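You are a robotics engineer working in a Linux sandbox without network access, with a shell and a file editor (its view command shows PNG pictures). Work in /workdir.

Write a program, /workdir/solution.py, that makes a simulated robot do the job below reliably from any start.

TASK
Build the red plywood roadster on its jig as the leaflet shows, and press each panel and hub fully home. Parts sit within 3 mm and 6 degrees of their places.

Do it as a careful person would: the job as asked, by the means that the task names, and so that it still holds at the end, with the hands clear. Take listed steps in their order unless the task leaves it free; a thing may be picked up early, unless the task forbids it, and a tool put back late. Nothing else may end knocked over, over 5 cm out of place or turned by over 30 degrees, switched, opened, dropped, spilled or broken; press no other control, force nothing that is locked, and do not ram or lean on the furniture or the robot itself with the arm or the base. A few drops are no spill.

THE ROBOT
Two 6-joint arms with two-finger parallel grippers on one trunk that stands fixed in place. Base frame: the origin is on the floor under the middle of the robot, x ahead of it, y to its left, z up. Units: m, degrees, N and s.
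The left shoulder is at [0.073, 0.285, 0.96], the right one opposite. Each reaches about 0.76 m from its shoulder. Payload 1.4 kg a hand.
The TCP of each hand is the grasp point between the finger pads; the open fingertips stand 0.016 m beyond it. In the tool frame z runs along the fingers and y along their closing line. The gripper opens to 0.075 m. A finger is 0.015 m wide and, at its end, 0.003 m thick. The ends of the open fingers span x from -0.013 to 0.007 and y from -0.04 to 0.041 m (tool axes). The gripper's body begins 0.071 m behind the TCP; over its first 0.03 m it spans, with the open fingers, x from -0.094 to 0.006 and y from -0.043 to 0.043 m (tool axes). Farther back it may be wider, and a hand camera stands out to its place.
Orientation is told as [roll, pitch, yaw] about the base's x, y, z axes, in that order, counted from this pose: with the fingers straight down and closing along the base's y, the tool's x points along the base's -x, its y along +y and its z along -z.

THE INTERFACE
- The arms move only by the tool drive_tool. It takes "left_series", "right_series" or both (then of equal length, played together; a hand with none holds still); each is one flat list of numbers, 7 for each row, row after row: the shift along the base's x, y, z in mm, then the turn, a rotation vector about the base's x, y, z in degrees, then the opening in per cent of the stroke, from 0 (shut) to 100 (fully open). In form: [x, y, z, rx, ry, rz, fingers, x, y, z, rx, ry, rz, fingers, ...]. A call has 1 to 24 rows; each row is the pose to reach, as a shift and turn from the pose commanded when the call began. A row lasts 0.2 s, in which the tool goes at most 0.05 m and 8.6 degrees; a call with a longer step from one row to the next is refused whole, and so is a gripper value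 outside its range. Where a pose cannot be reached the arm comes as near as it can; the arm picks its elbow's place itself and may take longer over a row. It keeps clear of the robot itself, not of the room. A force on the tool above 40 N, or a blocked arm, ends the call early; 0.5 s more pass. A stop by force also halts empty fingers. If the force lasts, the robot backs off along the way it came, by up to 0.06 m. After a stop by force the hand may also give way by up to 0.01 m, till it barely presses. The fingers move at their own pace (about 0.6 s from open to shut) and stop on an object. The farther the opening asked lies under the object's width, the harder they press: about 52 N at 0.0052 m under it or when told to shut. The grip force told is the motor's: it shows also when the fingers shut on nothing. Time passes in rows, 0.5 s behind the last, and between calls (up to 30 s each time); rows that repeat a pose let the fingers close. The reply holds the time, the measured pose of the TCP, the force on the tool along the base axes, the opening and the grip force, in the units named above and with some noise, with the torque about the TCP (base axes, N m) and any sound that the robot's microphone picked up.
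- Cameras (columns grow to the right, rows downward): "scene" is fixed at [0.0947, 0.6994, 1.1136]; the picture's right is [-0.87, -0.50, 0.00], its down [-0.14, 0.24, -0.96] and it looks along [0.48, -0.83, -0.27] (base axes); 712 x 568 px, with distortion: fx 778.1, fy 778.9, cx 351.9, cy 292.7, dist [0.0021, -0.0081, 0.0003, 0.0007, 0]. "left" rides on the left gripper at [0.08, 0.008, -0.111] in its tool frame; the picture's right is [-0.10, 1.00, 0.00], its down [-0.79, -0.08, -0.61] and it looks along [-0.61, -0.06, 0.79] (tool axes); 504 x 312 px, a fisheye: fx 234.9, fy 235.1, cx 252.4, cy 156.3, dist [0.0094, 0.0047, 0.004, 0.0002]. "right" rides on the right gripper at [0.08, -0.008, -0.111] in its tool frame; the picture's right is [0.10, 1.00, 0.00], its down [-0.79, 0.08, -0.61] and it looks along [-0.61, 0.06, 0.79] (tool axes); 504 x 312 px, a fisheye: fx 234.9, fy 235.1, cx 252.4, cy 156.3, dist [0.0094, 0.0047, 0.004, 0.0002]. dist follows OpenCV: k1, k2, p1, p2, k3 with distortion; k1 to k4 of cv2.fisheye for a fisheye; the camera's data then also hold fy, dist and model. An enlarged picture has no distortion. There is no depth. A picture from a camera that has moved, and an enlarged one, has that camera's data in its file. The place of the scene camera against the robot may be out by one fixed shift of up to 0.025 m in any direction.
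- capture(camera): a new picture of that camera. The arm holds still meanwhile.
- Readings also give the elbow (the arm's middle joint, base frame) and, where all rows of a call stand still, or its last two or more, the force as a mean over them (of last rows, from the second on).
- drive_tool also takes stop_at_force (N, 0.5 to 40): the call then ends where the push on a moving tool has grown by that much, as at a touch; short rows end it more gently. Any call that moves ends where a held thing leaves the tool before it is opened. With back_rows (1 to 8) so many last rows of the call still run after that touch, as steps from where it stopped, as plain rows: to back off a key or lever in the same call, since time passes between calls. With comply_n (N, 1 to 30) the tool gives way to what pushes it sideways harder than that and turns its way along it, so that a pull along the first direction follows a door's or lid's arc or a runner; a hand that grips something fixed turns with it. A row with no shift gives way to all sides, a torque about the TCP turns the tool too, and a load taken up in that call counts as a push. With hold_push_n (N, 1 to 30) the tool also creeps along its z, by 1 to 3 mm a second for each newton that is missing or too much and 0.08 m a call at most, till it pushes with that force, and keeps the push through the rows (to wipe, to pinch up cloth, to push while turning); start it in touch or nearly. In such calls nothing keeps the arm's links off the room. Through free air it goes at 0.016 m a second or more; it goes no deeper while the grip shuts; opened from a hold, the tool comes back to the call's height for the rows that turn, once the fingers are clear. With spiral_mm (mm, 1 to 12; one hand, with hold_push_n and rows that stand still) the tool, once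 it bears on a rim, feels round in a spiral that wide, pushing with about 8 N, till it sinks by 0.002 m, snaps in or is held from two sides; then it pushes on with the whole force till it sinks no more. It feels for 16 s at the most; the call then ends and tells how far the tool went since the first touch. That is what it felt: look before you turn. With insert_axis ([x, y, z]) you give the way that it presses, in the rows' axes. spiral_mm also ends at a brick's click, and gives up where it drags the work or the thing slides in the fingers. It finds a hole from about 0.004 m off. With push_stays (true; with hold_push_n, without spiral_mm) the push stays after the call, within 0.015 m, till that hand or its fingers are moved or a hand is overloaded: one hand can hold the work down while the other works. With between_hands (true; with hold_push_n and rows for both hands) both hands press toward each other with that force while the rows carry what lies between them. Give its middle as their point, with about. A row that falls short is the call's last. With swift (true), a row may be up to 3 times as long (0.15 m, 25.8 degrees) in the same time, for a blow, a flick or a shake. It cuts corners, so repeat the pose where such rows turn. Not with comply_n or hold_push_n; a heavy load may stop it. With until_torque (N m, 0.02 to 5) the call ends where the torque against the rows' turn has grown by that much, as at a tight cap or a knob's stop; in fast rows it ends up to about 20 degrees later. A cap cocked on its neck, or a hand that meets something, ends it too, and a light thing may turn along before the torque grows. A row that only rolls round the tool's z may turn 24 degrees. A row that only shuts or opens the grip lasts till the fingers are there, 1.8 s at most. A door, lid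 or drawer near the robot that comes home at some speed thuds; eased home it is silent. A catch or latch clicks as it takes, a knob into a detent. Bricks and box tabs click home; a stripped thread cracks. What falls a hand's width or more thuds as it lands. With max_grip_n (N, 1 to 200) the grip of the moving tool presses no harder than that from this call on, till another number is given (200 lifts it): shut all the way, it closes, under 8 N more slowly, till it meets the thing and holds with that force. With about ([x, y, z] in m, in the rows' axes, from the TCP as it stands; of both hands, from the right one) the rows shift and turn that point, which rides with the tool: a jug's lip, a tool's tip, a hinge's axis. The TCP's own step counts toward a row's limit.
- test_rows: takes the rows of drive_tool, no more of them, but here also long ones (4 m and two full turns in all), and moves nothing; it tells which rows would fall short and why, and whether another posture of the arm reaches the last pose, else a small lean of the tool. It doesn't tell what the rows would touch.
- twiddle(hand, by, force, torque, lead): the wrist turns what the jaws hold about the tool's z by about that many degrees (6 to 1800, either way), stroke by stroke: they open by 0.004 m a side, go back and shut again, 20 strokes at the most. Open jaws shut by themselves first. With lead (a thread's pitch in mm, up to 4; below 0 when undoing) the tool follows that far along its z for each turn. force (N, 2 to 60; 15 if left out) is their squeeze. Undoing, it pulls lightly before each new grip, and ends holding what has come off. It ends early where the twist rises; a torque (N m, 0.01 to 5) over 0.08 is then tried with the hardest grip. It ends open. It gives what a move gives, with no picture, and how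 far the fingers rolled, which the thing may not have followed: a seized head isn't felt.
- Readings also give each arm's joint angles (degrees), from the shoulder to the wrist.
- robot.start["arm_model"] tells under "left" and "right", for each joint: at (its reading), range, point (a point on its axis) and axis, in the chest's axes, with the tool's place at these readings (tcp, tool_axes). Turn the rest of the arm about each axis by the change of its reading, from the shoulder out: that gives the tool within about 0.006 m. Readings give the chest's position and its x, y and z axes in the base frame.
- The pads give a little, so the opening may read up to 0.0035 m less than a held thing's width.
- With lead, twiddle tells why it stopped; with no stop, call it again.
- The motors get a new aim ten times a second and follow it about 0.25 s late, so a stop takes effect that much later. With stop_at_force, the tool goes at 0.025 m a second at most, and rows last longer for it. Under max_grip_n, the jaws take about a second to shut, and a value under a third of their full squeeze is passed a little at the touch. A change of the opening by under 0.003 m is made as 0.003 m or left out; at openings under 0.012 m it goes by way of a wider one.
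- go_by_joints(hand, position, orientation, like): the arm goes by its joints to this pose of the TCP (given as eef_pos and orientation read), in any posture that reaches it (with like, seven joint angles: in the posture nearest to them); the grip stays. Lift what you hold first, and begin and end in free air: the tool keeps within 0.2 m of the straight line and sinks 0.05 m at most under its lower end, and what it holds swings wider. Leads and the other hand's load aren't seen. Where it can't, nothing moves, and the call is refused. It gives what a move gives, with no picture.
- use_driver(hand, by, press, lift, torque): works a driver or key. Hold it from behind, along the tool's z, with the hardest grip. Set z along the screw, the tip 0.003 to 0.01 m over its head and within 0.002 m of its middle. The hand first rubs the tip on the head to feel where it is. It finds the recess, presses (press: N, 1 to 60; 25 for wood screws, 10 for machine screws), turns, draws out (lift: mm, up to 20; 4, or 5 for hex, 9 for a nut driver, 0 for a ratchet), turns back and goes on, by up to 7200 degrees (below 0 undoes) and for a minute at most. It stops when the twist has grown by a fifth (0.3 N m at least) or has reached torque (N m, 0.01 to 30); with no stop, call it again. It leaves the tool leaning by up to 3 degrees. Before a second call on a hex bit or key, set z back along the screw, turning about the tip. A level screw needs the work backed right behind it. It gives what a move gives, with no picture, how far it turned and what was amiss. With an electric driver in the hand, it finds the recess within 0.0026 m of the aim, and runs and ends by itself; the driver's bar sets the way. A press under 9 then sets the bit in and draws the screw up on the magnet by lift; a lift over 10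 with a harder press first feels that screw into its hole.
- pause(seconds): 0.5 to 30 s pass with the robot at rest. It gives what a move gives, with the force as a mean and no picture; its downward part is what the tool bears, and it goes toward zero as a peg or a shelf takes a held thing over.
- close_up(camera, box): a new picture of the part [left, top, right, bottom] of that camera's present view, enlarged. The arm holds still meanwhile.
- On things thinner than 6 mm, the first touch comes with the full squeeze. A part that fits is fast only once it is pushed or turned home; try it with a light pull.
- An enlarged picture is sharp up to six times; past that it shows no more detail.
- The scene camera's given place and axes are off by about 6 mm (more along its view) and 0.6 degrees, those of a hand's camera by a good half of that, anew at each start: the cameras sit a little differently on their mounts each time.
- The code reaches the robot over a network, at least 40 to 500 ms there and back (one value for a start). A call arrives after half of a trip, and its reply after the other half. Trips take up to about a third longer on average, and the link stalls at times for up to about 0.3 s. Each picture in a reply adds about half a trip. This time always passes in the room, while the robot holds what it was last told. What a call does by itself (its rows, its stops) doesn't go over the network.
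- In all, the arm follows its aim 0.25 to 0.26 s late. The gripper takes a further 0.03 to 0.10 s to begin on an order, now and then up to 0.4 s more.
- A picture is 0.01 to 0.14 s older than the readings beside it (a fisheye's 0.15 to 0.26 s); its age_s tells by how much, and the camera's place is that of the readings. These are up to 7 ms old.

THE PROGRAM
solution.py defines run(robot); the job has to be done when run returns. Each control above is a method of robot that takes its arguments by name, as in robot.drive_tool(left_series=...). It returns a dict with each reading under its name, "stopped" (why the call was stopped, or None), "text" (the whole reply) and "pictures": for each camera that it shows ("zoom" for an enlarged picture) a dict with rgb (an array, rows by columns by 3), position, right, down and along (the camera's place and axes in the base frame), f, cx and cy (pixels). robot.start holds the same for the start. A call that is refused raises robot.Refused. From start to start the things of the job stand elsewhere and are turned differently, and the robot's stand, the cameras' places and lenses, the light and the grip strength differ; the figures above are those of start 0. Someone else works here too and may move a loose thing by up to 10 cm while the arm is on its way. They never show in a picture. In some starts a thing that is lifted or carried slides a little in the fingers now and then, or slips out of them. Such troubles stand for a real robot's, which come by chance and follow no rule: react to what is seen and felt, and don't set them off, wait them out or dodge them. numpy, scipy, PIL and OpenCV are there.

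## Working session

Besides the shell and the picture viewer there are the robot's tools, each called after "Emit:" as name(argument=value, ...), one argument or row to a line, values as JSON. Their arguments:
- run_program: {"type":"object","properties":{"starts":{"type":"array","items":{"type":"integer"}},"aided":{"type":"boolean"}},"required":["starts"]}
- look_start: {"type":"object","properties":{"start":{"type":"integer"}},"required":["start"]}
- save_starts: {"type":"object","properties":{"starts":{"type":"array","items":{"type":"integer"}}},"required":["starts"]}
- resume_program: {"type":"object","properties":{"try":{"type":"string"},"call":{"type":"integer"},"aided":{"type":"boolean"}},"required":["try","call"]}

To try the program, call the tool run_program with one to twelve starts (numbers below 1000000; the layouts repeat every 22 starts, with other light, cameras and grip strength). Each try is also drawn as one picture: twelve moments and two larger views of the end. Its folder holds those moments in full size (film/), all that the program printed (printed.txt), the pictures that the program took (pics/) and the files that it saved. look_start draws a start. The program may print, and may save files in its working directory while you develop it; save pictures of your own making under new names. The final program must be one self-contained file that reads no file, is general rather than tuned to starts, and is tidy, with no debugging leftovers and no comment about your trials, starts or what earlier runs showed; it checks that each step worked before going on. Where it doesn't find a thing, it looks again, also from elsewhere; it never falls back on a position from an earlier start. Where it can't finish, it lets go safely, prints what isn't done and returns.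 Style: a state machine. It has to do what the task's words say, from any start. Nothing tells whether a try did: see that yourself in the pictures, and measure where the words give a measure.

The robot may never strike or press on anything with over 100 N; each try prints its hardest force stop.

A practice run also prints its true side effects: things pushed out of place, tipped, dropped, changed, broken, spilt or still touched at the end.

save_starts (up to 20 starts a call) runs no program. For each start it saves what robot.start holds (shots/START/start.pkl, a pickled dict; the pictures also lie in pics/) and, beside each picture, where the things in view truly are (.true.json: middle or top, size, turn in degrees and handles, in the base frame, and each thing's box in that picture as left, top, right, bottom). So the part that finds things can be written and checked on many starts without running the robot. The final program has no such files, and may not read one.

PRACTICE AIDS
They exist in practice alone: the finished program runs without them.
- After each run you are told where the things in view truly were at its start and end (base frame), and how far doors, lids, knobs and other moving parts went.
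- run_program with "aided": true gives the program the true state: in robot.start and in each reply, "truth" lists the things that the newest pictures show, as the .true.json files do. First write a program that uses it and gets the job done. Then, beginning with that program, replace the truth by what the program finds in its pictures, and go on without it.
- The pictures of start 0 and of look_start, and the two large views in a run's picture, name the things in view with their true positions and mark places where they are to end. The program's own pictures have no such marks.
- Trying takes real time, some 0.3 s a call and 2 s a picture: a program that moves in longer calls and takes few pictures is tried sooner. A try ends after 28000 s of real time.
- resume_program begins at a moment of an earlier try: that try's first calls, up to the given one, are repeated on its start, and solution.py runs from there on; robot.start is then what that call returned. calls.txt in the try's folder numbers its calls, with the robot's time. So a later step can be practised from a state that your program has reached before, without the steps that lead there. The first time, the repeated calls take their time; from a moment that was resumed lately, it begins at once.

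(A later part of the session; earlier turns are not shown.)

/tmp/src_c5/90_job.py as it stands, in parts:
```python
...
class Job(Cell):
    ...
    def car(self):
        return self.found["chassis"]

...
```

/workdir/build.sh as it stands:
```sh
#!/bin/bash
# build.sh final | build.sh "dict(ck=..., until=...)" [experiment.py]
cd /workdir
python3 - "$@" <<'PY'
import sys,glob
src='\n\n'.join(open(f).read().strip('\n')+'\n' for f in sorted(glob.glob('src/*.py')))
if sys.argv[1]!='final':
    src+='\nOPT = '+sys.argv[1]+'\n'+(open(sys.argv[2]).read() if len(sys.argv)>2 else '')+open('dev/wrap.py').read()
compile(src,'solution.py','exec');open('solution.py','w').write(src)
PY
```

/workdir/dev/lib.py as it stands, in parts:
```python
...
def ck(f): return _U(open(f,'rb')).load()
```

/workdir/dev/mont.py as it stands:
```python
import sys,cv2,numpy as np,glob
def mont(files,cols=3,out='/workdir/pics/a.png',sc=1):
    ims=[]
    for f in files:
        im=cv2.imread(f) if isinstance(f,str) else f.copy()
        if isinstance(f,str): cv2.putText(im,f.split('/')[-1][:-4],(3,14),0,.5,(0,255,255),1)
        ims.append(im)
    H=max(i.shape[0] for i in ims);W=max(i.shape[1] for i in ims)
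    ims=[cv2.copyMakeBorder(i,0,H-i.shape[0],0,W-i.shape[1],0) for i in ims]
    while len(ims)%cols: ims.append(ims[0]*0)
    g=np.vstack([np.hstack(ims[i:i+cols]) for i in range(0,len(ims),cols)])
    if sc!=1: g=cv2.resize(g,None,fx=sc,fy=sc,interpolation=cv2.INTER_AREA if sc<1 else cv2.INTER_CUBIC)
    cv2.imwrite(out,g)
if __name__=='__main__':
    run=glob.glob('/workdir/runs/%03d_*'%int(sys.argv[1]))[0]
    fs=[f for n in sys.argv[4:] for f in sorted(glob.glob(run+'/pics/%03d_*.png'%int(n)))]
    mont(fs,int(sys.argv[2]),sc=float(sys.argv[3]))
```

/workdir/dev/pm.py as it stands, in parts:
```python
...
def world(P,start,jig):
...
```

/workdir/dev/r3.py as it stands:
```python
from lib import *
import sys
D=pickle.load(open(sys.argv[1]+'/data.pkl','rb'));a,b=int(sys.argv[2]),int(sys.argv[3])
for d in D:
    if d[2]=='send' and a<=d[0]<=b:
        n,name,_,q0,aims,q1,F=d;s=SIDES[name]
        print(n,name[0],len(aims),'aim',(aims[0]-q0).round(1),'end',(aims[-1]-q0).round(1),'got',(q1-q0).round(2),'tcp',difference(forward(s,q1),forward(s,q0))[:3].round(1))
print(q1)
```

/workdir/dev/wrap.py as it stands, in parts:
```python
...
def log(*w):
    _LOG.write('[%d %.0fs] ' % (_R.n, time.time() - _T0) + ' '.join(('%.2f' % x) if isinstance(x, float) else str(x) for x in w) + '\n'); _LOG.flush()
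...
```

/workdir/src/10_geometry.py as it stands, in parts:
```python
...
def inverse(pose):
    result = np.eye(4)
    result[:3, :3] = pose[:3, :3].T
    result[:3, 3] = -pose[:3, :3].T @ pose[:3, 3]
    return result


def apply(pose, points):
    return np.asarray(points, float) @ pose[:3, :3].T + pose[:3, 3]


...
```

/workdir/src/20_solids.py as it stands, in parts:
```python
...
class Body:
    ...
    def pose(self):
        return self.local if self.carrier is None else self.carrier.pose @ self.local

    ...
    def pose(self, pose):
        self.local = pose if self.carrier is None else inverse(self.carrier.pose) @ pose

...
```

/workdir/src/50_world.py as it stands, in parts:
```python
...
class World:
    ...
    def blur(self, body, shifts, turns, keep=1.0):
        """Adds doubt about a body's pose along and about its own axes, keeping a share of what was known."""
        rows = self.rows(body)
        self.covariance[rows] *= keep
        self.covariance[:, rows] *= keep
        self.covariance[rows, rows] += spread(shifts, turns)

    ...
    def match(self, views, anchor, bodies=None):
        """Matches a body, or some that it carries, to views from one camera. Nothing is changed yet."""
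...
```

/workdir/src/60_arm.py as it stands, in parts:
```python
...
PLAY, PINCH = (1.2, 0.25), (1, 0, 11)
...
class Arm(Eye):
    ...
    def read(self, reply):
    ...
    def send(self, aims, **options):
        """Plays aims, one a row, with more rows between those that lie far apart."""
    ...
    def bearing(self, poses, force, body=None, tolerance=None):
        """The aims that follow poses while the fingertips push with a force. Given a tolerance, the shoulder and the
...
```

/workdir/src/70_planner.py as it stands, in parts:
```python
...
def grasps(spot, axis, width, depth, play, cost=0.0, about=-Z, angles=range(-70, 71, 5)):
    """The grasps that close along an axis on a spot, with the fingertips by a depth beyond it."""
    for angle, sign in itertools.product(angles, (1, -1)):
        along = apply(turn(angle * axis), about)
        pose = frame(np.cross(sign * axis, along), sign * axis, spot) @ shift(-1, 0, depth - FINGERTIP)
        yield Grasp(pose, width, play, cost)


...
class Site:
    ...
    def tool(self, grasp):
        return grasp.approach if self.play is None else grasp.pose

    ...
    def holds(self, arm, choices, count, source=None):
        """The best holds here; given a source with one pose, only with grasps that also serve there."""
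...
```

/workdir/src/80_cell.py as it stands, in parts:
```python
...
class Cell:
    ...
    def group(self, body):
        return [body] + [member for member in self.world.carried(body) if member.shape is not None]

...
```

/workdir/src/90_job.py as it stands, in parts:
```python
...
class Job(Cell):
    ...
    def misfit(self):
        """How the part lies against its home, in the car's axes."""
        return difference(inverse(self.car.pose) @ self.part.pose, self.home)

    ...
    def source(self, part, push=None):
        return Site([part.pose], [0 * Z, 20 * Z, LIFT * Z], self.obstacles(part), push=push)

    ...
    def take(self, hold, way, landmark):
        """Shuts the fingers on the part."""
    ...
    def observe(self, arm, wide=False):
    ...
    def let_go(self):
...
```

```bash
cd /workdir && cat dev/lib.py | head -43; cat > dev/r5.py <<'E'
from lib import *
import glob,re
for r in sys.argv[1:]:
  L=open(r+'/log.txt').read().splitlines()
  for i,l in enumerate(L):
    m=re.match(r'\[(\d+) .*STATE press (.*) t=',l)
    if m:
        job=ck(r+'/ck%04d.pkl'%int(m.group(1))); arm=job.route[0].arm
        P=inverse(job.car.pose@job.home)@arm.tool.pose
        f=[x.split()[4]+('*' if 'True' in x else '') for x in L[i:i+25] if '== push' in x]
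        f=f[:([k for k,x in enumerate(f) if '*' in x]+[len(f)-1])[0]+1]
        print(r[5:],m.group(1),m.group(2).ljust(12),arm.name[0],'pinch',(job.home[:3,:3]@apply(P,PINCH)).round(0),'z',arm.tool.pose[:3,2].round(1),'w',round(arm.width),f[-1])
E
cd dev && python3 r5.py ../runs/027_* ../runs/028_* 2>&1 | sort -k3,4 -s | cut -c3-
```

```text
# loads the src files for offline work
import sys,json,os,glob,pickle,time
sys.path.insert(0,'/workdir/dev')
from mont import mont
UPTO=os.environ.get('UPTO','99')
for _f in sorted(glob.glob('/workdir/src/*.py')):
    if os.path.basename(_f)[:2]<=UPTO: exec(compile(open(_f).read(),_f,'exec'))
np.set_printoptions(precision=2,suppress=True,linewidth=170)
def ld(f):
    c=json.load(open(f[:-4]+'.json'))
    for k in ('position','right','down','along'): c[k]=np.array(c[k])
    c['rgb']=cv2.imread(f)[:,:,::-1].copy();return c
def campose(c):
    U,_,Vt=np.linalg.svd(np.array([c['right'],c['down'],c['along']]).T)
    T=np.eye(4);T[:3,:3]=U@Vt;T[:3,3]=np.array(c['position'])*1000;return T
def mkview(f,cam=None):
    c=ld(f);v=View(c,cam or Body('cam',None,campose(c)));v.raw=c['rgb'];return v
def overlay(view,scene,bodies,sc=2,col=(0,255,255),raw=None):
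    im=cv2.resize(np.ascontiguousarray((view.raw if raw is None else raw)[:,:,::-1]).astype('u1'),None,fx=sc,fy=sc,interpolation=cv2.INTER_CUBIC)
    o=view.camera.pose[:3,3]
    if not bodies: return im
    pts=np.vstack([apply(b.pose,b.shape.points) for b in bodies]);px=view.project(pts);k=view.shows(px,0)
    pts,px=pts[k],px[k];k=cast(scene,o,unit(pts-o))[0]>norm(pts-o)-.4
    for u,v in px[k]: cv2.circle(im,(int(((u+.5)*sc-.5)*16),int(((v+.5)*sc-.5)*16)),9,col,-1,cv2.LINE_AA,4)
    return im
def truth(s):
    th={}
    for cam in ('scene','left','right'):
        for t in json.load(open(f'/workdir/shots/{s}/pics/000_{cam}.true.json'))['things']: th[(t['name'],tuple(t['centre']))]=t
    return list(th.values())
def racks(s):
    th=truth(s);g=lambda n:[t for t in th if n in t['name']];c=lambda n:np.mean([t['centre'] for t in g(n)],0)*1000
    o={}
    o['side rack']=shift(*c('body side')[:2],740)@turn([0,0,g('body side')[0]['yaw']+180])
    o['panel rack']=shift(*c('cross wall')[:2],740)@turn([0,0,g('cross wall')[0]['yaw']+90])
    o['wheel rack']=shift(*c('road wheel')[:2],740)@turn([0,0,g('road wheel')[0]['yaw']+90])@shift(-21,0,0)
    o['engine cover']=shift(c('engine'))@turn([0,0,g('engine')[0]['yaw']+90])
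    o['rear deck']=shift(c('rear deck'))@turn([0,0,g('rear deck')[0]['yaw']+90])
    return o

class _U(pickle.Unpickler):
    def persistent_load(s,p): return None if p[0] in ('robot','none') else SHAPES[p[1]] if p[0]=='shape' else globals()[p[1]]
def ck(f): return _U(open(f,'rb')).load()
  job=ck(r+'/ck%04d.pkl'%int(m.group(1))); arm=job.route[0].arm
                                               ^^^^^^^^^
File "/workdir/dev/r5.py", line 8, in <module>
tributeError: 'tuple' object has no attribute 'route'
aceback (most recent call last):
```

```bash
cd /workdir/dev && sed -i "s/int(m.group(1)));/int(m.group(1)))[1];/" r5.py && python3 r5.py ../runs/027_* ../runs/028_* 2>&1 | sort -k3,4 -s | cut -c4-
```

```text
 print(r[5:],m.group(1),m.group(2).ljust(12),arm.name[0],'pinch',(job.home[:3,:3]@apply(P,PINCH)).round(0),'z',arm.tool.pose[:3,2].round(1),'w',round(arm.width),f[-1])
                                                                                                                                                                 ~^^^^
exError: list index out of range
027_start1 73 left side    l pinch [-25.   1.  31.] z [-0.   0.4 -0.9] w 14 35*
ile "/workdir/dev/r5.py", line 12, in <module>
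ceback (most recent call last):
```

```bash
cd /workdir/dev && sed -i "s/f\[-1\])/f[-1:])/; s/L\[i:i+25\]/L[i:i+35]/" r5.py && python3 r5.py ../runs/027_* ../runs/028_* 2>&1 | sort -k3,4 -s | cut -c4-
```

```text
028_start3 475 engine cover r pinch [2. 0. 2.] z [ 0.3 -0.  -1. ] w 55 ['47*']
028_start5 565 engine cover r pinch [2. 0. 2.] z [ 0.3 -0.  -0.9] w 55 ['39*']
028_start8 547 engine cover r pinch [2. 0. 1.] z [ 0.5 -0.  -0.9] w 55 ['32*']
028_start3 250 front wall   l pinch [-0.  0. 52.] z [ 0.5 -0.  -0.8] w 29 ['15*']
028_start5 327 front wall   l pinch [-1. -0. 52.] z [ 0.7 -0.  -0.8] w 29 ['15*']
028_start8 270 front wall   l pinch [ 0. -0. 53.] z [ 0.6 -0.  -0.8] w 29 ['20*']
027_start1 73 left side    l pinch [-25.   1.  31.] z [-0.   0.4 -0.9] w 14 ['35*']
027_start11 78 left side    l pinch [ 1.  0. 28.] z [ 0.3 -0.  -0.9] w 5 []
027_start3 73 left side    l pinch [ 1. -0. 24.] z [ 0.5  0.  -0.9] w 6 ['10*']
027_start4 58 left side    l pinch [-0. -0. 24.] z [ 0.2 -0.  -1. ] w 6 ['15*']
027_start5 72 left side    l pinch [-27.   0.  24.] z [ 0.5 -0.  -0.9] w 5 ['20*']
028_start3 78 left side    l pinch [ 1. -0. 24.] z [ 0.5 -0.  -0.9] w 6 ['10*']
028_start5 78 left side    l pinch [-26.   0.  25.] z [ 0.5 -0.  -0.9] w 5 ['32*']
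028_start8 87 left side    l pinch [-25.  -0.  31.] z [ 0.5 -0.  -0.9] w 5 ['10*']
028_start3 367 radiator     l pinch [-1. -0. 52.] z [ 0.3 -0.  -0.9] w 19 ['15*']
028_start5 458 radiator     l pinch [-3.  0. 52.] z [ 0.5 -0.  -0.9] w 19 ['20*']
028_start8 441 radiator     l pinch [ 0. -0. 52.] z [ 0.4 -0.  -0.9] w 19 ['15*']
028_start3 419 rear deck    r pinch [-1.  0.  2.] z [ 0.4 -0.  -0.9] w 55 ['10*']
028_start5 513 rear deck    r pinch [-1. -0.  1.] z [ 0.5 -0.  -0.9] w 54 ['26*']
028_start8 488 rear deck    r pinch [-1.  0.  3.] z [ 0.7 -0.  -0.7] w 54 ['15*']
028_start3 190 rear wall    r pinch [-0. -0. 53.] z [ 0.3  0.  -0.9] w 29 ['10*']
028_start5 255 rear wall    r pinch [ 1.  0. 53.] z [ 0.4 -0.  -0.9] w 29 ['20*']
028_start8 204 rear wall    r pinch [ 1.  0. 55.] z [ 0.6  0.  -0.8] w 29 ['20*']
028_start3 127 right side   l pinch [-0. -0. 24.] z [ 0.6 -0.  -0.8] w 6 ['26*']
028_start5 155 right side   l pinch [-54.  -0.  26.] z [ 0.6 -0.  -0.8] w 5 ['47']
028_start5 196 right side   r pinch [ 1.  0. 25.] z [ 0.3 -0.  -0.9] w 6 ['15*']
028_start8 143 right side   l pinch [-4. -0. 23.] z [ 0.9 -0.  -0.5] w 6 ['10*']
028_start3 305 tailboard    r pinch [-2. -0. 52.] z [ 0.5 -0.  -0.9] w 11 ['20*']
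028_start5 399 tailboard    r pinch [ 1. -0. 53.] z [ 0.6 -0.  -0.8] w 11 ['20*']
028_start8 371 tailboard    r pinch [ 0.  0. 53.] z [ 0.7 -0.  -0.7] w 11 ['20*']
028_start8 613 windscreen   l pinch [-2. -0. 78.] z [ 0.7 -0.  -0.7] w 66 ['20*']
```

```bash
cd /workdir && cat > dev/e17.py <<'E'
def experiment(job):
    self=job; arm=self.route[0].arm; part=self.part
    def show(f):
        self.world.blur(self.car,(.5,.5,1),(1,.5,.5)); self.world.blur(part,1,1); self.observe(arm)
        print(_R.n,f,self.rig.snapped,'part',self.misfit().round(1),arm.force,arm.width)
    self.let_go(); self.world.blur(part,1,1); self.observe(arm,True); show(0)
    site = self.source(self.part, self.way)
    self.route=site.holds(arm, list(grasps((-22,0,0),Y,53.4,3.5,6)), 1)
    self.take(self.route[0], -Z, self.car)
    for f in (3,6,10,14,18,22,26,30):
        hard=arm.bearing([arm.tool.pose], -f*Z)[0]
        try: arm.send([*np.linspace(arm.aim,hard,4)[1:],hard,hard])
        except Trouble as t: print(t); break
        show(f)
        if self.rig.snapped: break
E
./build.sh "dict(ck='/workdir/runs/028_start3/ck0475.pkl', quiet=1)" dev/e17.py
```

```text
(no output)
```

Emit:
resume_program(
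  try="028_start3",
  call=475,
)

```text
start 3: the program ran to its end; ended at 664 s after 38 calls; force stops 0; side effects: big cover is still touched; picture: runs/032_start3/film.png
truly, at the start (base frame, m): black road wheel middle [0.39, -0.28, 0.775], turned -100.0 degrees; black road wheel middle [0.375, -0.368, 0.775], turned -100.0 degrees; black road wheel middle [0.432, -0.286, 0.775], turned -100.0 degrees; black road wheel middle [0.417, -0.375, 0.775], turned -100.0 degrees; red body side middle [0.539, 0.185, 0.767], turned -154.0 degrees; red body side middle [0.577, 0.204, 0.767], turned -154.0 degrees; black radiator middle [0.352, 0.206, 0.775], turned -100.0 degrees; red tailboard middle [0.335, 0.108, 0.775], turned -100.0 degrees; pale cross wall middle [0.39, 0.2, 0.775], turned -100.0 degrees; pale cross wall middle [0.372, 0.101, 0.775], turned -100.0 degrees; big windscreen middle [0.425, 0.143, 0.791], turned -100.0 degrees; striped engine cover middle [0.523, -0.329, 0.757], turned -109.0 degrees; red rear deck middle [0.607, -0.444, 0.757], turned -116.0 degrees; pale hub middle [0.356, -0.228, 0.76], turned 80.0 degrees; pale hub middle [0.346, -0.287, 0.76], turned 80.0 degrees; pale hub middle [0.336, -0.347, 0.76], turned 80.0 degrees
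truly, at the end (base frame, m): black road wheel middle [0.39, -0.28, 0.775], turned -100.0 degrees; black road wheel middle [0.375, -0.368, 0.775], turned -100.0 degrees; black road wheel middle [0.432, -0.286, 0.775], turned -100.0 degrees; black road wheel middle [0.417, -0.375, 0.775], turned -100.0 degrees; red body side middle [0.464, -0.067, 0.786], turned -91.0 degrees; red body side middle [0.464, -0.133, 0.786], turned -90.0 degrees; black radiator middle [0.354, -0.098, 0.789], turned -91.0 degrees; red tailboard middle [0.56, -0.101, 0.789], turned -91.0 degrees; pale cross wall middle [0.421, -0.099, 0.789], turned -90.0 degrees; pale cross wall middle [0.503, -0.1, 0.789], turned -91.0 degrees; big windscreen middle [0.424, 0.142, 0.791], turned -100.0 degrees; striped engine cover middle [0.388, -0.099, 0.813], turned -91.0 degrees; red rear deck middle [0.533, -0.1, 0.813], turned -90.0 degrees; pale hub middle [0.356, -0.228, 0.76], turned 80.0 degrees; pale hub middle [0.346, -0.287, 0.76], turned 80.0 degrees; pale hub middle [0.336, -0.347, 0.76], turned 80.0 degrees
486 0 False part [-0.   0.5  1.2 -0.2  1.7 -0.1] [ 0.   0.  -0.1] 61.9
501 3 False part [-0.   0.2  0.9 -0.   1.3 -0.1] [-0.4  -0.54  4.64] 54.300000000000004
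504 6 False part [-0.1  0.2  0.7 -0.1  1.  -0.1] [1.1 0.3 9.3] 54.300000000000004
507 10 False part [-0.   0.2  0.6 -0.1  1.  -0.1] [ 0.81  0.24 14.26] 54.300000000000004
510 14 False part [-0.   0.2  0.7 -0.   0.9 -0.1] [-1.51 -1.07 17.29] 54.300000000000004
513 18 True part [-0.  -0.   0.2 -0.1  0.1 -0. ] [ 0.2  -0.51 22.81] 54.300000000000004
calls 513 real 51 sim 663.1
```

```bash
cd /workdir && cat > dev/e17.py <<'E'
def experiment(job):
    self=job; arm=self.route[0].arm; part=self.part
    def show(f):
        self.world.blur(self.car,(.5,.5,1),(1,.5,.5)); self.world.blur(part,1,1); self.observe(arm)
        print(_R.n,f,self.rig.snapped,'part',self.misfit().round(1),arm.force,arm.width)
    for f in (3,6,10,14,18,22,26,30):
        hard=arm.bearing([arm.tool.pose], -f*Z)[0]
        try: arm.send([*np.linspace(arm.aim,hard,4)[1:],hard,hard])
        except Trouble as t: print(t); break
        show(f)
        if self.rig.snapped: break
E
./build.sh "dict(ck='/workdir/runs/028_start5/ck0513.pkl', quiet=1)" dev/e17.py
```

```text
(no output)
```

Emit:
resume_program(
  try="028_start5",
  call=513,
)

```text
start 5: the program ran to its end; ended at 677 s after 18 calls; force stops 0; side effects: big deck is still touched; picture: runs/033_start5/film.png
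truly, at the start (base frame, m): black road wheel middle [0.428, -0.239, 0.775], turned -95.0 degrees; black road wheel middle [0.419, -0.329, 0.775], turned -95.0 degrees; black road wheel middle [0.47, -0.243, 0.775], turned -95.0 degrees; black road wheel middle [0.461, -0.333, 0.775], turned -95.0 degrees; red body side middle [0.569, 0.106, 0.767], turned -167.0 degrees; red body side middle [0.61, 0.115, 0.767], turned -167.0 degrees; black radiator middle [0.373, 0.203, 0.775], turned -89.0 degrees; red tailboard middle [0.375, 0.103, 0.775], turned -89.0 degrees; pale cross wall middle [0.411, 0.204, 0.775], turned -89.0 degrees; pale cross wall middle [0.413, 0.104, 0.775], turned -89.0 degrees; big windscreen middle [0.457, 0.155, 0.791], turned -89.0 degrees; striped engine cover middle [0.569, -0.245, 0.757], turned -83.0 degrees; red rear deck middle [0.585, -0.448, 0.757], turned -89.0 degrees; pale hub middle [0.39, -0.191, 0.76], turned 85.0 degrees; pale hub middle [0.385, -0.25, 0.76], turned 85.0 degrees; pale hub middle [0.379, -0.31, 0.76], turned 85.0 degrees
truly, at the end (base frame, m): black road wheel middle [0.428, -0.239, 0.775], turned -95.0 degrees; black road wheel middle [0.419, -0.329, 0.775], turned -95.0 degrees; black road wheel middle [0.47, -0.243, 0.775], turned -95.0 degrees; black road wheel middle [0.461, -0.333, 0.775], turned -95.0 degrees; red body side middle [0.515, -0.067, 0.786], turned -92.0 degrees; red body side middle [0.513, -0.133, 0.786], turned -92.0 degrees; black radiator middle [0.404, -0.096, 0.789], turned -92.0 degrees; red tailboard middle [0.61, -0.104, 0.789], turned -92.0 degrees; pale cross wall middle [0.471, -0.099, 0.789], turned -92.0 degrees; pale cross wall middle [0.553, -0.102, 0.789], turned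 -92.0 degrees; big windscreen middle [0.455, 0.155, 0.791], turned -89.0 degrees; striped engine cover middle [0.569, -0.245, 0.757], turned -83.0 degrees; red rear deck middle [0.583, -0.103, 0.813], turned -92.0 degrees; pale hub middle [0.39, -0.191, 0.76], turned 85.0 degrees; pale hub middle [0.385, -0.25, 0.76], turned 85.0 degrees; pale hub middle [0.379, -0.31, 0.76], turned 85.0 degrees
516 3 False part [ 0.3 -0.1  1.1  0.1 -0.1 -0. ] [0.12 0.34 7.2 ] 54.5
519 6 False part [ 0.2  0.   1.1  0.  -0.2 -0. ] [ 0.11 -0.05 10.87] 54.5
522 10 False part [ 0.2  0.1  0.8  0.  -0.6 -0. ] [-1.05 -0.04 14.23] 54.5
525 14 False part [ 0.2  0.2  0.6  0.  -1.  -0.1] [-1.76 -0.83 18.4 ] 54.5
528 18 False part [ 0.2  0.2  0.7  0.1 -1.  -0.1] [-2.25 -1.46 22.35] 54.5
531 22 True part [-0.1 -0.   0.1  0.1 -0.1 -0.2] [ 1.01  0.15 27.28] 54.5
calls 531 real 509 sim 676.0
```

```bash
cd /workdir && python3 dev/r3.py runs/028_start5 608 628 | cut -c1-200; grep -h "servo" runs/028_*/log.txt runs/030*/log.txt | awk '{print $NF}' | sort -n | uniq -c | tr '\n' ';'
```

```text
610 l 10 aim [ 0.   0.2  0.3 -0.6 -0.8 -0. ] end [ 0.   0.2  5.1 -6.4 -0.4 -0. ] got [ 0.1 -0.4  7.2 -7.3  0.   0. ] tcp [ -0.6  -0.8 -27.6]
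613 l 4 aim [-0.8  0.2 -0.6 -1.8 -1.7 -0.9] end [-0.2  0.2 -0.6 -0.4 -0.4 -0.1] got [-0.2 -0.1  0.1 -1.2 -0.4 -0.3] tcp [ 3.4 -2.3  2.1]
614 l 4 aim [ 0.   0.2 -0.6  2.4  1.2  0.9] end [ 0.   0.2 -0.6  0.8  0.2  0.1] got [0.2 0.  0.7 0.3 0.3 0. ] tcp [-3.4  2.1 -4.5]
615 l 4 aim [-0.9  0.2 -2.3  2.2 -1.7  0.9] end [-0.2  0.2 -1.3  0.6 -0.4  0.1] got [-0.1  0.   0.   0.1 -0.3  0.1] tcp [-0.   0.3 -0.5]
616 l 4 aim [-0.9  0.2 -2.6  0.3 -0.  -0.8] end [-0.2  0.2 -1.2  0.3 -0.  -0.1] got [ 0.  -0.1  0.7 -0.6  0.  -0.1] tcp [-0.3  0.5 -2.3]
617 l 7 aim [ 0.   1.8 -1.3  1.  -0.  -0. ] end [ 0.   0.6 -2.4  1.5 -0.  -0. ] got [ 0.1  0.1 -0.2  0.1  0.   0. ] tcp [-0.5 -1.   0.1]
620 l 4 aim [-1.1  0.2 -3.7  2.8 -0.   1.1] end [-0.3  0.2 -1.9  1.1 -0.   0.2] got [-0.1 -0.1  0.1  0.1  0.   0.3] tcp [0.3 1.  0.2]
621 l 4 aim [-1.1  0.2 -3.7  2.6 -0.  -1. ] end [-0.2  0.2 -1.8  0.7 -0.  -0.3] got [ 0.   0.  -0.2  0.2  0.  -0.1] tcp [0.1 0.  0.9]
622 l 4 aim [-1.2  0.2 -3.4  0.4 -0.  -1.1] end [-0.1  0.2 -1.5  0.4 -0.  -0.2] got [ 0.  -0.1  0.7 -0.8  0.   0. ] tcp [ 0.1 -0.1 -1.9]
623 l 8 aim [ 0.   1.8 -1.4  1.2 -0.  -0. ] end [ 0.   0.6 -2.8  1.8 -0.  -0. ] got [ 0.1  0.1 -0.7  0.7  0.   0. ] tcp [-0.6 -0.9  2.1]
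624 l 7 aim [-0.3  1.8 -1.6  1.4 -0.  -0. ] end [-0.2  0.6 -2.5  1.5 -0.  -0. ] got [-0.1  0.   0.   0.1  0.   0. ] tcp [ 0.5  1.  -0.2]
625 l 5 aim [-0.5  2.7 -2.4 -0.8  0.9 -0.9] end [-0.6  3.3 -2.8 -1.1  1.  -0.9] got [-0.2  0.5 -0.3 -0.4  0.2 -0.2] tcp [ 3.   0.6 -2.2]
628 l 10 aim [ 0.   1.8  0.  -0.4 -0.  -0. ] end [ 0.   1.4  0.3 -1.9 -0.  -0. ] got [ 0.2  0.3  2.7 -3.1  0.   0.1] tcp [ -1.7  -1.2 -14. ]
[ 49.4  53.2  59.3  33.6 123.1  38.1]
     50 0;     32 1;     16 2;     12 3;     12 4;     31 5;      3 6;      1 7;     12 8;
```

```bash
cd /workdir
cat src/45_search.py; sed -n 1,248p src/20_solids.py | grep -vE '^\s*$' | cut -c1-140
```

```text
# ------------------------------------------------------------------------------------------------------------ search

CELL, REGION = 3.0, (270, 840, -620, 620)


def colour_map(view, scene, height):
    """A map of the level at a height over the bare table, seen from above: which surface each cell looks like."""
    xs, ys = np.arange(REGION[0], REGION[1], CELL), np.arange(REGION[2], REGION[3], CELL)
    points = np.stack(np.meshgrid(xs, ys, [height], indexing="ij"), -1)[:, :, 0]
    pixels = view.project(points)
    origin = view.camera.pose[:3, 3]
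    shown = view.shows(pixels)
    shown[shown] = cast(scene, origin, unit(points[shown] - origin))[1] == TABLE
    tone = tones(view.sample(pixels))
    nominal = tones(COLOURS)
    tone -= np.median(tone[shown & (tone[..., 1] < -0.3)], 0) * (1, 0, 0) - nominal[TABLE] * (1, 0, 0)
    kinds = np.array([TABLE, PALE, BEECH, BURNT, RED, BLACK, WHITE])
    nearest = kinds[norm((tone[:, :, None] - nominal[kinds]) * (0.7, 1, 1)).argmin(-1)]
    nearest[tone[..., 1] < -0.35] = TABLE
    cloth = cv2.erode((view.shows(pixels) & (tone[..., 1] < -0.35)).astype(np.uint8), np.ones((3, 3)))
    top = cv2.fillConvexPoly(np.zeros_like(cloth), cv2.convexHull(cv2.findNonZero(cloth)), 1) > 0
    return np.where(shown & top, nearest, NOTHING)


def places(colours, size, inside, outside, count):
    """The likeliest poses on the table of a rectangle, by the worth of each colour inside it and round it."""
    worth = np.zeros((2, len(COLOURS)), np.float32)
    for row, values in zip(worth, (inside, outside)):
        row[list(values)] = list(values.values())
    layers = np.dstack([worth[0][colours], worth[1][colours]])
    side = int(np.hypot(*colours.shape))
    inner = tuple(int(length / CELL) | 1 for length in size[::-1])
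    outer = tuple(length + 8 for length in inner)
    found = []
    for yaw in range(0, 180, 6):
        matrix = cv2.getRotationMatrix2D((colours.shape[1] / 2, colours.shape[0] / 2), -yaw, 1)
        matrix[:, 2] += (side - colours.shape[1]) / 2, (side - colours.shape[0]) / 2
        turned = cv2.warpAffine(layers, matrix, (side, side))
        within, around = cv2.blur(turned, inner), cv2.blur(turned[..., 1], outer)
        share = np.prod(inner) / np.prod(outer)
        score = within[..., 0] + 0.6 * (around - share * within[..., 1]) / (1 - share)
        for _ in range(count):
            _, best, _, spot = cv2.minMaxLoc(score)
            column, row = cv2.invertAffineTransform(matrix) @ (*spot, 1)
            found.append((best, REGION[0] + row * CELL, REGION[2] + column * CELL, yaw))
            cv2.circle(score, spot, min(inner), -9, -1)
    chosen = []
    for score, x, y, yaw in sorted(found, reverse=True):
        if score > 0.3 and all(np.hypot(x - other[0], y - other[1]) > 0.6 * min(size) for other in chosen):
            chosen.append((x, y, yaw))
    return [shift(x, y, TABLE_HEIGHT) @ turn(yaw * Z) for x, y, yaw in chosen[:count]]


class Look:
    """What a thing looks like from above: a rectangle at a height, and the worth of each colour in and round it."""

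    def __init__(self, size, height, support, inside, outside):
        self.size, self.height, self.support = size, TABLE_HEIGHT + height, support
        self.inside, self.outside = {TABLE: -1, **inside}, {TABLE: 1, **outside}


LOOKS = {
    "jig": Look((236, 72), FLOOR_HEIGHT, 120, {PALE: 1, WHITE: 0.6, BEECH: 0.3, BURNT: 0.3},
                {PALE: -1, WHITE: -1, BEECH: 0.3, BURNT: 0.3}),
    "wheel rack": Look((112, 220), 16, 150, {BEECH: 1, BURNT: 0.9, PALE: 0.5, BLACK: 0.9}, {BEECH: -0.5}),
    "panel rack": Look((104, 210), 18, 200, {BEECH: 1, BURNT: 0.9, PALE: 0.6, RED: 0.5, BLACK: 0.5}, {BEECH: -0.5}),
    "side rack": Look((70, 260), 18, 150, {RED: 1.6, BEECH: 0.7, BURNT: 0.6, PALE: 0.3},
                      {BEECH: -0.5, RED: -0.5, WHITE: -0.3}),
    "cover stand": Look((89, 56), 20, 45, {RED: 1, WHITE: 1, PALE: 0.5, BURNT: 0.2}, {RED: -1, WHITE: -1, BEECH: -0.5}),
    "deck stand": Look((80, 56), 20, 45, {RED: 1, BLACK: 0.6, BURNT: 0.4}, {RED: -1, WHITE: -1, BEECH: -0.5}),
}
# ------------------------------------------------------------------------------------------------------------ solids
(NOTHING, TABLE, PALE, BURNT, BEECH, RED, BLACK, WHITE, YELLOW, ORANGE, LEATHER, METAL, HAND) = range(13)
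COLOURS = np.array([(0, 0, 0), (62, 155, 160), (228, 208, 160), (112, 72, 42), (172, 128, 80), (178, 52, 42),
                    (66, 58, 58), (232, 230, 220), (235, 195, 55), (225, 130, 45), (112, 66, 54), (190, 190, 190),
                    (66, 66, 66)], float)
def arc(u, v, radius, start, end, count):
    angles = np.radians(np.linspace(start, end, count))
    return list(zip(u + radius * np.cos(angles), v + radius * np.sin(angles)))
def circle(u, v, radius, count=24):
    return arc(u, v, radius, 0, 360, count + 1)[:-1]
def rectangle(u0, u1, v0, v1):
    return [(u0, v0), (u1, v0), (u1, v1), (u0, v1)]
def mirrored(half):
    """An outline from its right half, given from the bottom up."""
    return list(half) + [(-u, v) for u, v in half[::-1] if u]
def wound(points, sense):
    ring = np.array(points, float)
    after = np.roll(ring, -1, axis=0)
    area = np.sum(ring[:, 0] * after[:, 1] - ring[:, 1] * after[:, 0])
    return ring if area * sense > 0 else ring[::-1]
class Slab:
    """A flat cut-out: an outline with holes in the u-v plane of its frame, and prints on both faces."""
    def __init__(self, outline, holes=(), prints=(), thickness=6.0, face=PALE, rim=BURNT, pose=None, sharp=True):
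        self.pose = np.eye(4) if pose is None else pose
        self.half, self.face, self.rim, self.sharp = thickness / 2, face, rim, sharp
        self.rings = [wound(outline, 1)] + [wound(hole, -1) for hole in holes]
        self.prints = [(wound(ring, 1), colour) for ring, colour in prints]
        self.starts = np.vstack(self.rings)
        self.runs = np.vstack([np.roll(ring, -1, axis=0) - ring for ring in self.rings])
        self.normals = unit(self.runs[:, ::-1] * (1, -1))
        self.low = np.r_[self.starts.min(0), -self.half]
        self.high = np.r_[self.starts.max(0), self.half]
        self.scale = min(20.0, 1000 / np.sqrt(np.prod((self.high - self.low)[:2])))
        self.map = self.painted()
    def painted(self):
        width, height = ((self.high - self.low)[:2] * self.scale).astype(int) + 2
        picture = np.zeros((height, width), np.uint8)
        layers = [(self.rings[0], self.face)] + self.prints + [(ring, NOTHING) for ring in self.rings[1:]]
        for ring, colour in layers:
            corners = np.round((ring - self.low[:2]) * self.scale * 16).astype(np.int32)
            cv2.fillPoly(picture, [corners], int(colour), shift=4)
        return picture
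    def colour_at(self, points):
        cells = np.round((points - self.low[:2]) * self.scale).astype(int)
        inside = (cells >= 0).all(1) & (cells < self.map.shape[::-1]).all(1)
        colours = np.zeros(len(points), np.uint8)
        colours[inside] = self.map[cells[inside, 1], cells[inside, 0]]
        return colours
    def hit(self, origin, rays, limit):
        """Which rays meet the slab nearer than their limit, with depth, colour and normal there."""
        rays = np.where(np.abs(rays) < 1e-9, 1e-9, rays)
        first, second = (self.low - origin) / rays, (self.high - origin) / rays
        enter, leave = np.minimum(first, second).max(1), np.maximum(first, second).min(1)
        chosen = np.flatnonzero((enter <= leave) & (leave > 0) & (enter < limit))
        rays = rays[chosen]
        depth, colour, normal = np.full(len(chosen), np.inf), np.zeros(len(chosen), np.uint8), np.zeros_like(rays)
        if len(chosen) and abs(origin[2]) > self.half:
            reach = (np.sign(origin[2]) * self.half - origin[2]) / rays[:, 2]
            colour = self.colour_at(origin[:2] + reach[:, None] * rays[:, :2])
            depth[colour > 0] = reach[colour > 0]
            normal[:, 2] = np.sign(origin[2])
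        rest = np.flatnonzero(colour == 0)
        facing = np.flatnonzero(np.sum((origin[:2] - self.starts) * self.normals, 1) > 0)
        if len(rest) and len(facing):
            to, run, ray = self.starts[facing] - origin[:2], self.runs[facing], rays[rest, None]
            cross = ray[..., 0] * run[:, 1] - ray[..., 1] * run[:, 0] + 1e-12
            reach = (to[:, 0] * run[:, 1] - to[:, 1] * run[:, 0]) / cross
            along = (to[:, 0] * ray[..., 1] - to[:, 1] * ray[..., 0]) / cross
            missed = (along < 0) | (along > 1) | (reach <= 0) | (np.abs(origin[2] + reach * ray[..., 2]) > self.half)
            reach[missed] = np.inf
            depth[rest], colour[rest] = reach.min(1), self.rim
            normal[rest] = np.c_[self.normals[facing[reach.argmin(1)]], np.zeros(len(rest))]
        nearer = depth < limit[chosen]
        return chosen[nearer], depth[nearer], colour[nearer], normal[nearer]
    def lines(self):
        """The edges that can show in a picture, as pairs of points in the frame of the body."""
        pairs = []
        for ring in self.rings + [ring for ring, _ in self.prints]:
            for w in (-self.half, self.half):
                corners = np.c_[ring, np.full(len(ring), w)]
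                pairs += zip(corners, np.roll(corners, -1, axis=0))
        for ring in self.rings:
            runs = unit(np.roll(ring, -1, axis=0) - ring)
            for corner in ring[np.sum(runs * np.roll(runs, 1, axis=0), 1) < 0.87]:
                pairs.append((np.r_[corner, -self.half], np.r_[corner, self.half]))
        return apply(self.pose, pairs)
    def distance(self, points, within):
        """How far the nearest of some points, in the frame of the body, lies outside the slab, up to a limit."""
        points = apply(inverse(self.pose), points)
        points = points[np.maximum(self.low - points, points - self.high).max(1) < max(within, 0)]
        if not len(points):
            return within
        to = points[:, None, :2] - self.starts
        share = np.clip(np.sum(to * self.runs, 2) / np.sum(self.runs ** 2, 1), 0, 1)
        across = norm(to - share[..., None] * self.runs).min(1)
        across[self.colour_at(points[:, :2]) > 0] *= -1
        above = np.abs(points[:, 2]) - self.half
        outside = np.hypot(np.maximum(across, 0), np.maximum(above, 0))
        return min(within, (outside + np.minimum(np.maximum(across, above), 0)).min())
class Taper:
    """A solid between two level rectangles, each given as x0, x1, y0, y1, z."""
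    def __init__(self, first, second, colour, sharp=False):
        self.pose, self.face, self.sharp = np.eye(4), colour, sharp
        self.corners = np.array([[(u, v, level[4]) for u, v in rectangle(*level[:4])] for level in (first, second)])
        lower, upper = self.corners
        faces = [lower, upper] + [np.array([lower[k - 1], lower[k], upper[k], upper[k - 1]]) for k in range(4)]
        normals = unit(np.array([np.cross(face[2] - face[0], face[3] - face[1]) for face in faces], float))
        middles = np.mean(faces, 1)
        self.normals = normals * np.sign(np.sum(normals * (middles - middles.mean(0)), 1))[:, None]
        self.heights = np.sum(self.normals * middles, 1)
    def hit(self, origin, rays, limit):
        rate = rays @ self.normals.T + 1e-12
        reach = (self.heights - self.normals @ origin) / rate
        enter = np.where(rate < 0, reach, -np.inf)
        depth = enter.max(1)
        chosen = np.flatnonzero((depth <= np.where(rate > 0, reach, np.inf).min(1)) & (depth > 0) & (depth < limit))
        return chosen, depth[chosen], self.face, self.normals[enter[chosen].argmax(1)]
    def lines(self):
        lower, upper = self.corners
        return np.array([(ring[k - 1], ring[k]) for ring in (lower, upper) for k in range(4)] + list(zip(lower, upper)))
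    def distance(self, points, within):
        return min(within, (points @ self.normals.T - self.heights).max(1).min())
def block(x0, x1, y0, y1, z0, z1, colour):
    return Taper((x0, x1, y0, y1, z0), (x0, x1, y0, y1, z1), colour)
class Shape:
    """Slabs joined rigidly, with points along their edges."""
    def __init__(self, *slabs):
        self.slabs = slabs
        points, tangents, sharp, probes = [], [], [], []
        for slab in slabs:
            for start, end in slab.lines():
                probes.append(np.linspace(start, end, 2 + int(norm(end - start) / 4)))
                count = max(1, int(norm(end - start) / (1.0 if slab.sharp else 3.0)))
                points.append(start + (np.arange(count)[:, None] + 0.5) / count * (end - start))
                tangents += [unit(end - start)] * count
                sharp += [slab.sharp] * count
        order = np.random.default_rng(0).permutation(len(sharp))
        self.points, self.tangents = np.vstack(points)[order], np.array(tangents)[order]
        self.sharp, probes = np.array(sharp)[order], np.vstack(probes)
        self.probes = probes[np.unique(probes // 2, axis=0, return_index=True)[1]]
        self.middle = (self.points.min(0) + self.points.max(0)) / 2
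        self.radius, self.extent = norm(self.points - self.middle).max() + 1, self.points.max(0) - self.middle
class Body:
    """A shape at a pose, which is counted from its carrier if it has one."""
    def __init__(self, name, shape, local=None, carrier=None):
        self.name, self.shape, self.carrier = name, shape, carrier
        self.local = self.usual = np.eye(4) if local is None else local
    @property
    def pose(self):
        return self.local if self.carrier is None else self.carrier.pose @ self.local
    @pose.setter
    def pose(self, pose):
        self.local = pose if self.carrier is None else inverse(self.carrier.pose) @ pose
    @property
    def middle(self):
        return apply(self.pose, self.shape.middle)
    def attach(self, carrier):
        pose = self.pose
        self.carrier = carrier
        self.pose = pose
    def effect(self, pivot):
        """How an error along and about the body's own axes moves it, as a motion about the pivot."""
        axes, lever = self.pose[:3, :3], pivot - self.pose[:3, 3]
        return np.block([[axes, np.radians(np.cross(axes.T, lever).T)], [0 * axes, axes]])
    def correct(self, error):
        self.local = self.local @ shift(error[:3]) @ turn(error[3:])
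    @property
    def probes(self):
        return apply(self.pose, self.shape.probes)
    def distance(self, points, within):
        """How far the nearest of the points lies outside the body, up to a limit."""
        local = apply(inverse(self.pose), points)
        local = local[(np.abs(local - self.shape.middle) < self.shape.extent + within).all(1)]
        return min(slab.distance(local, within) for slab in self.shape.slabs) if len(local) else within
def clearance(bodies, others, within=10.0):
    """The least gap between two groups of bodies, up to a limit."""
    for other in others:
        near = [body for body in bodies
                if norm(body.middle - other.middle) < body.shape.radius + other.shape.radius + within]
        if near and within > 0:
            within = other.distance(np.vstack([body.probes for body in near]), within)
            within = min(body.distance(other.probes, within) for body in near) if other.name != "table" else within
    return within
def cast(bodies, origin, rays):
    """Depth, material, normal and body number of the first thing on each ray."""
    depth, colour = np.full(len(rays), np.inf), np.zeros(len(rays), np.uint8)
    normal, owner = np.zeros_like(rays), np.full(len(rays), -1)
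    for number, body in enumerate(bodies):
        to = body.middle - origin
        near = np.flatnonzero(norm(np.cross(rays, to)) < body.shape.radius)
        for slab in body.shape.slabs if len(near) else ():
            pose = body.pose @ slab.pose
            hit, reach, material, facing = slab.hit(apply(inverse(pose), origin), rays[near] @ pose[:3, :3],
                                                    depth[near])
            hit = near[hit]
            depth[hit], colour[hit], normal[hit], owner[hit] = reach, material, facing @ pose[:3, :3].T, number
    return depth, colour, normal, owner
def shaded(colour, normal):
    return COLOURS[colour] * (0.66 + 0.34 * normal[:, 2:])
```

```bash
cd /workdir && grep -h discover runs/02[78]*/log.txt | awk '{printf "%s%s %s %s; ", $4,($5~/^[0-9]/?"":"_"$5),($5~/^[0-9]/?$5:$6),($5~/^[0-9]/?$6:$7)}' | fold -w 200; echo; cat dev/sim.py dev/fake.py
```

```text
jig 0.91 428; wheel_rack 0.68 279; cover_stand 0.91 502; deck_stand 0.56 355; panel_rack 0.74 605; side_rack 0.84 452; wheel_rack 0.75 187; jig 0.88 496; wheel_rack 0.72 311; deck_stand 0.93 420; pane
l_rack 0.78 604; side_rack 0.86 516; cover_stand 0.90 551; jig 0.87 595; wheel_rack 0.79 316; deck_stand 0.92 446; panel_rack 0.74 561; side_rack 0.90 523; cover_stand 0.86 408; jig 0.81 553; wheel_ra
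ck 0.74 322; panel_rack 0.81 824; side_rack 0.78 487; deck_stand 0.90 194; cover_stand 0.91 358; 
# kinematic dry run of the whole job (no physics, no vision)
from fake import *
import lib, traceback
G=lib.__dict__
V=int(os.environ.get('V',0))
def rep(*w):
    s=' '.join(map(str,w))
    if V or (w[0]=='  travel' and (w[2]>4 or w[3]<1.5)) or (w[0]=='==' and (w[2]>9 or len(w[3])>2)): print('   ',JOB.place.name if JOB.place else '',JOB.state,'|',s[:110])
G['report']=rep
def glide(s,path): setq(s,np.array(path[-1]))
def send(s,aims,**k): setq(s,np.array(aims[-1]))
def grip(s,o):
    s.opening=o;s.width=o if o>0 or not hasattr(JOB,'_w') else JOB._w-.6;s.hand.spread(s.width)
Arm.glide=glide;Arm.send=send;Arm.grip=grip;Arm.nudge=lambda s,st:setq(s,s.joints+st);Arm.relax=lambda s:None
Arm.bearing=lambda s,poses,force,body=None,tolerance=None:list(s.path(poses,body))
def can(s,a): s.rig.snapped=True;return True
Arm.can_aim=can;Arm.view=Eye.view=lambda s,p=None:None
def rec(s,*a,**k): f=Fit(1,100);f.good=True;return f
Cell.recognise=rec
_take=Job.take
def take(s,hold,*a,**k): s._w=hold.grasp.width;_take(s,hold,*a,**k);del s._w
Job.take=take
for n in map(int,sys.argv[1:]):
    JOB=job=fakejob(n);job.state='choose';t=time.time();print('layout',n,job.car.pose[:2,3].round(),flush=True)
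    try: job.run()
    except Exception: print(job.place.name,job.state,traceback.format_exc().splitlines()[-3:])
    print('    %.0fs'%(time.time()-t),flush=True)
from lib import *
LAY=pickle.load(open('/workdir/dev/layouts.pkl','rb'))
class FakeRobot:
    def __init__(s,n): s.start=pickle.load(open(f'/workdir/shots/{n}/start.pkl','rb'))
def fakejob(n,upto=0):
    job=Job(FakeRobot(n));W=job.world;R=dict(LAY[n])
    R['jig']=R['chassis']@shift(0,0,-26);R['cover stand']=R['engine cover']@shift(0,0,-17);R['deck stand']=R['rear deck']@shift(0,0,-17)
    for k in POCKETS: job.found[k]=job.suppose(k,R[k])
    job.car,=W.carried(job.found['jig']);job.stubs=W.add(Body('stubs',None,carrier=job.car))
    job.stock=[p for h in job.found.values() for p in W.carried(h) if p is not job.car]
    for a in job.rig.arms: setq(a,REST)
    for pl in job.places[:upto]: build(job,pl)
    return job
def setq(a,q):
    a.joints=a.aim=q;a.in_step=True;a.linkage.read(q,forward(a.side,q))
    for limb,pose in zip(a.limbs,links(a.side,q)[2:]): limb.local=pose
def build(job,pl,p=None):
    p=p or [p for p in job.stock if p.name==pl.kind][0];job.stock.remove(p);p.carrier=job.stubs if pl.level else job.car;p.local=pl.poses[0];job.built[pl]=p;return p
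def tilt(T): return np.degrees(np.arccos(-T[2,2]))
```

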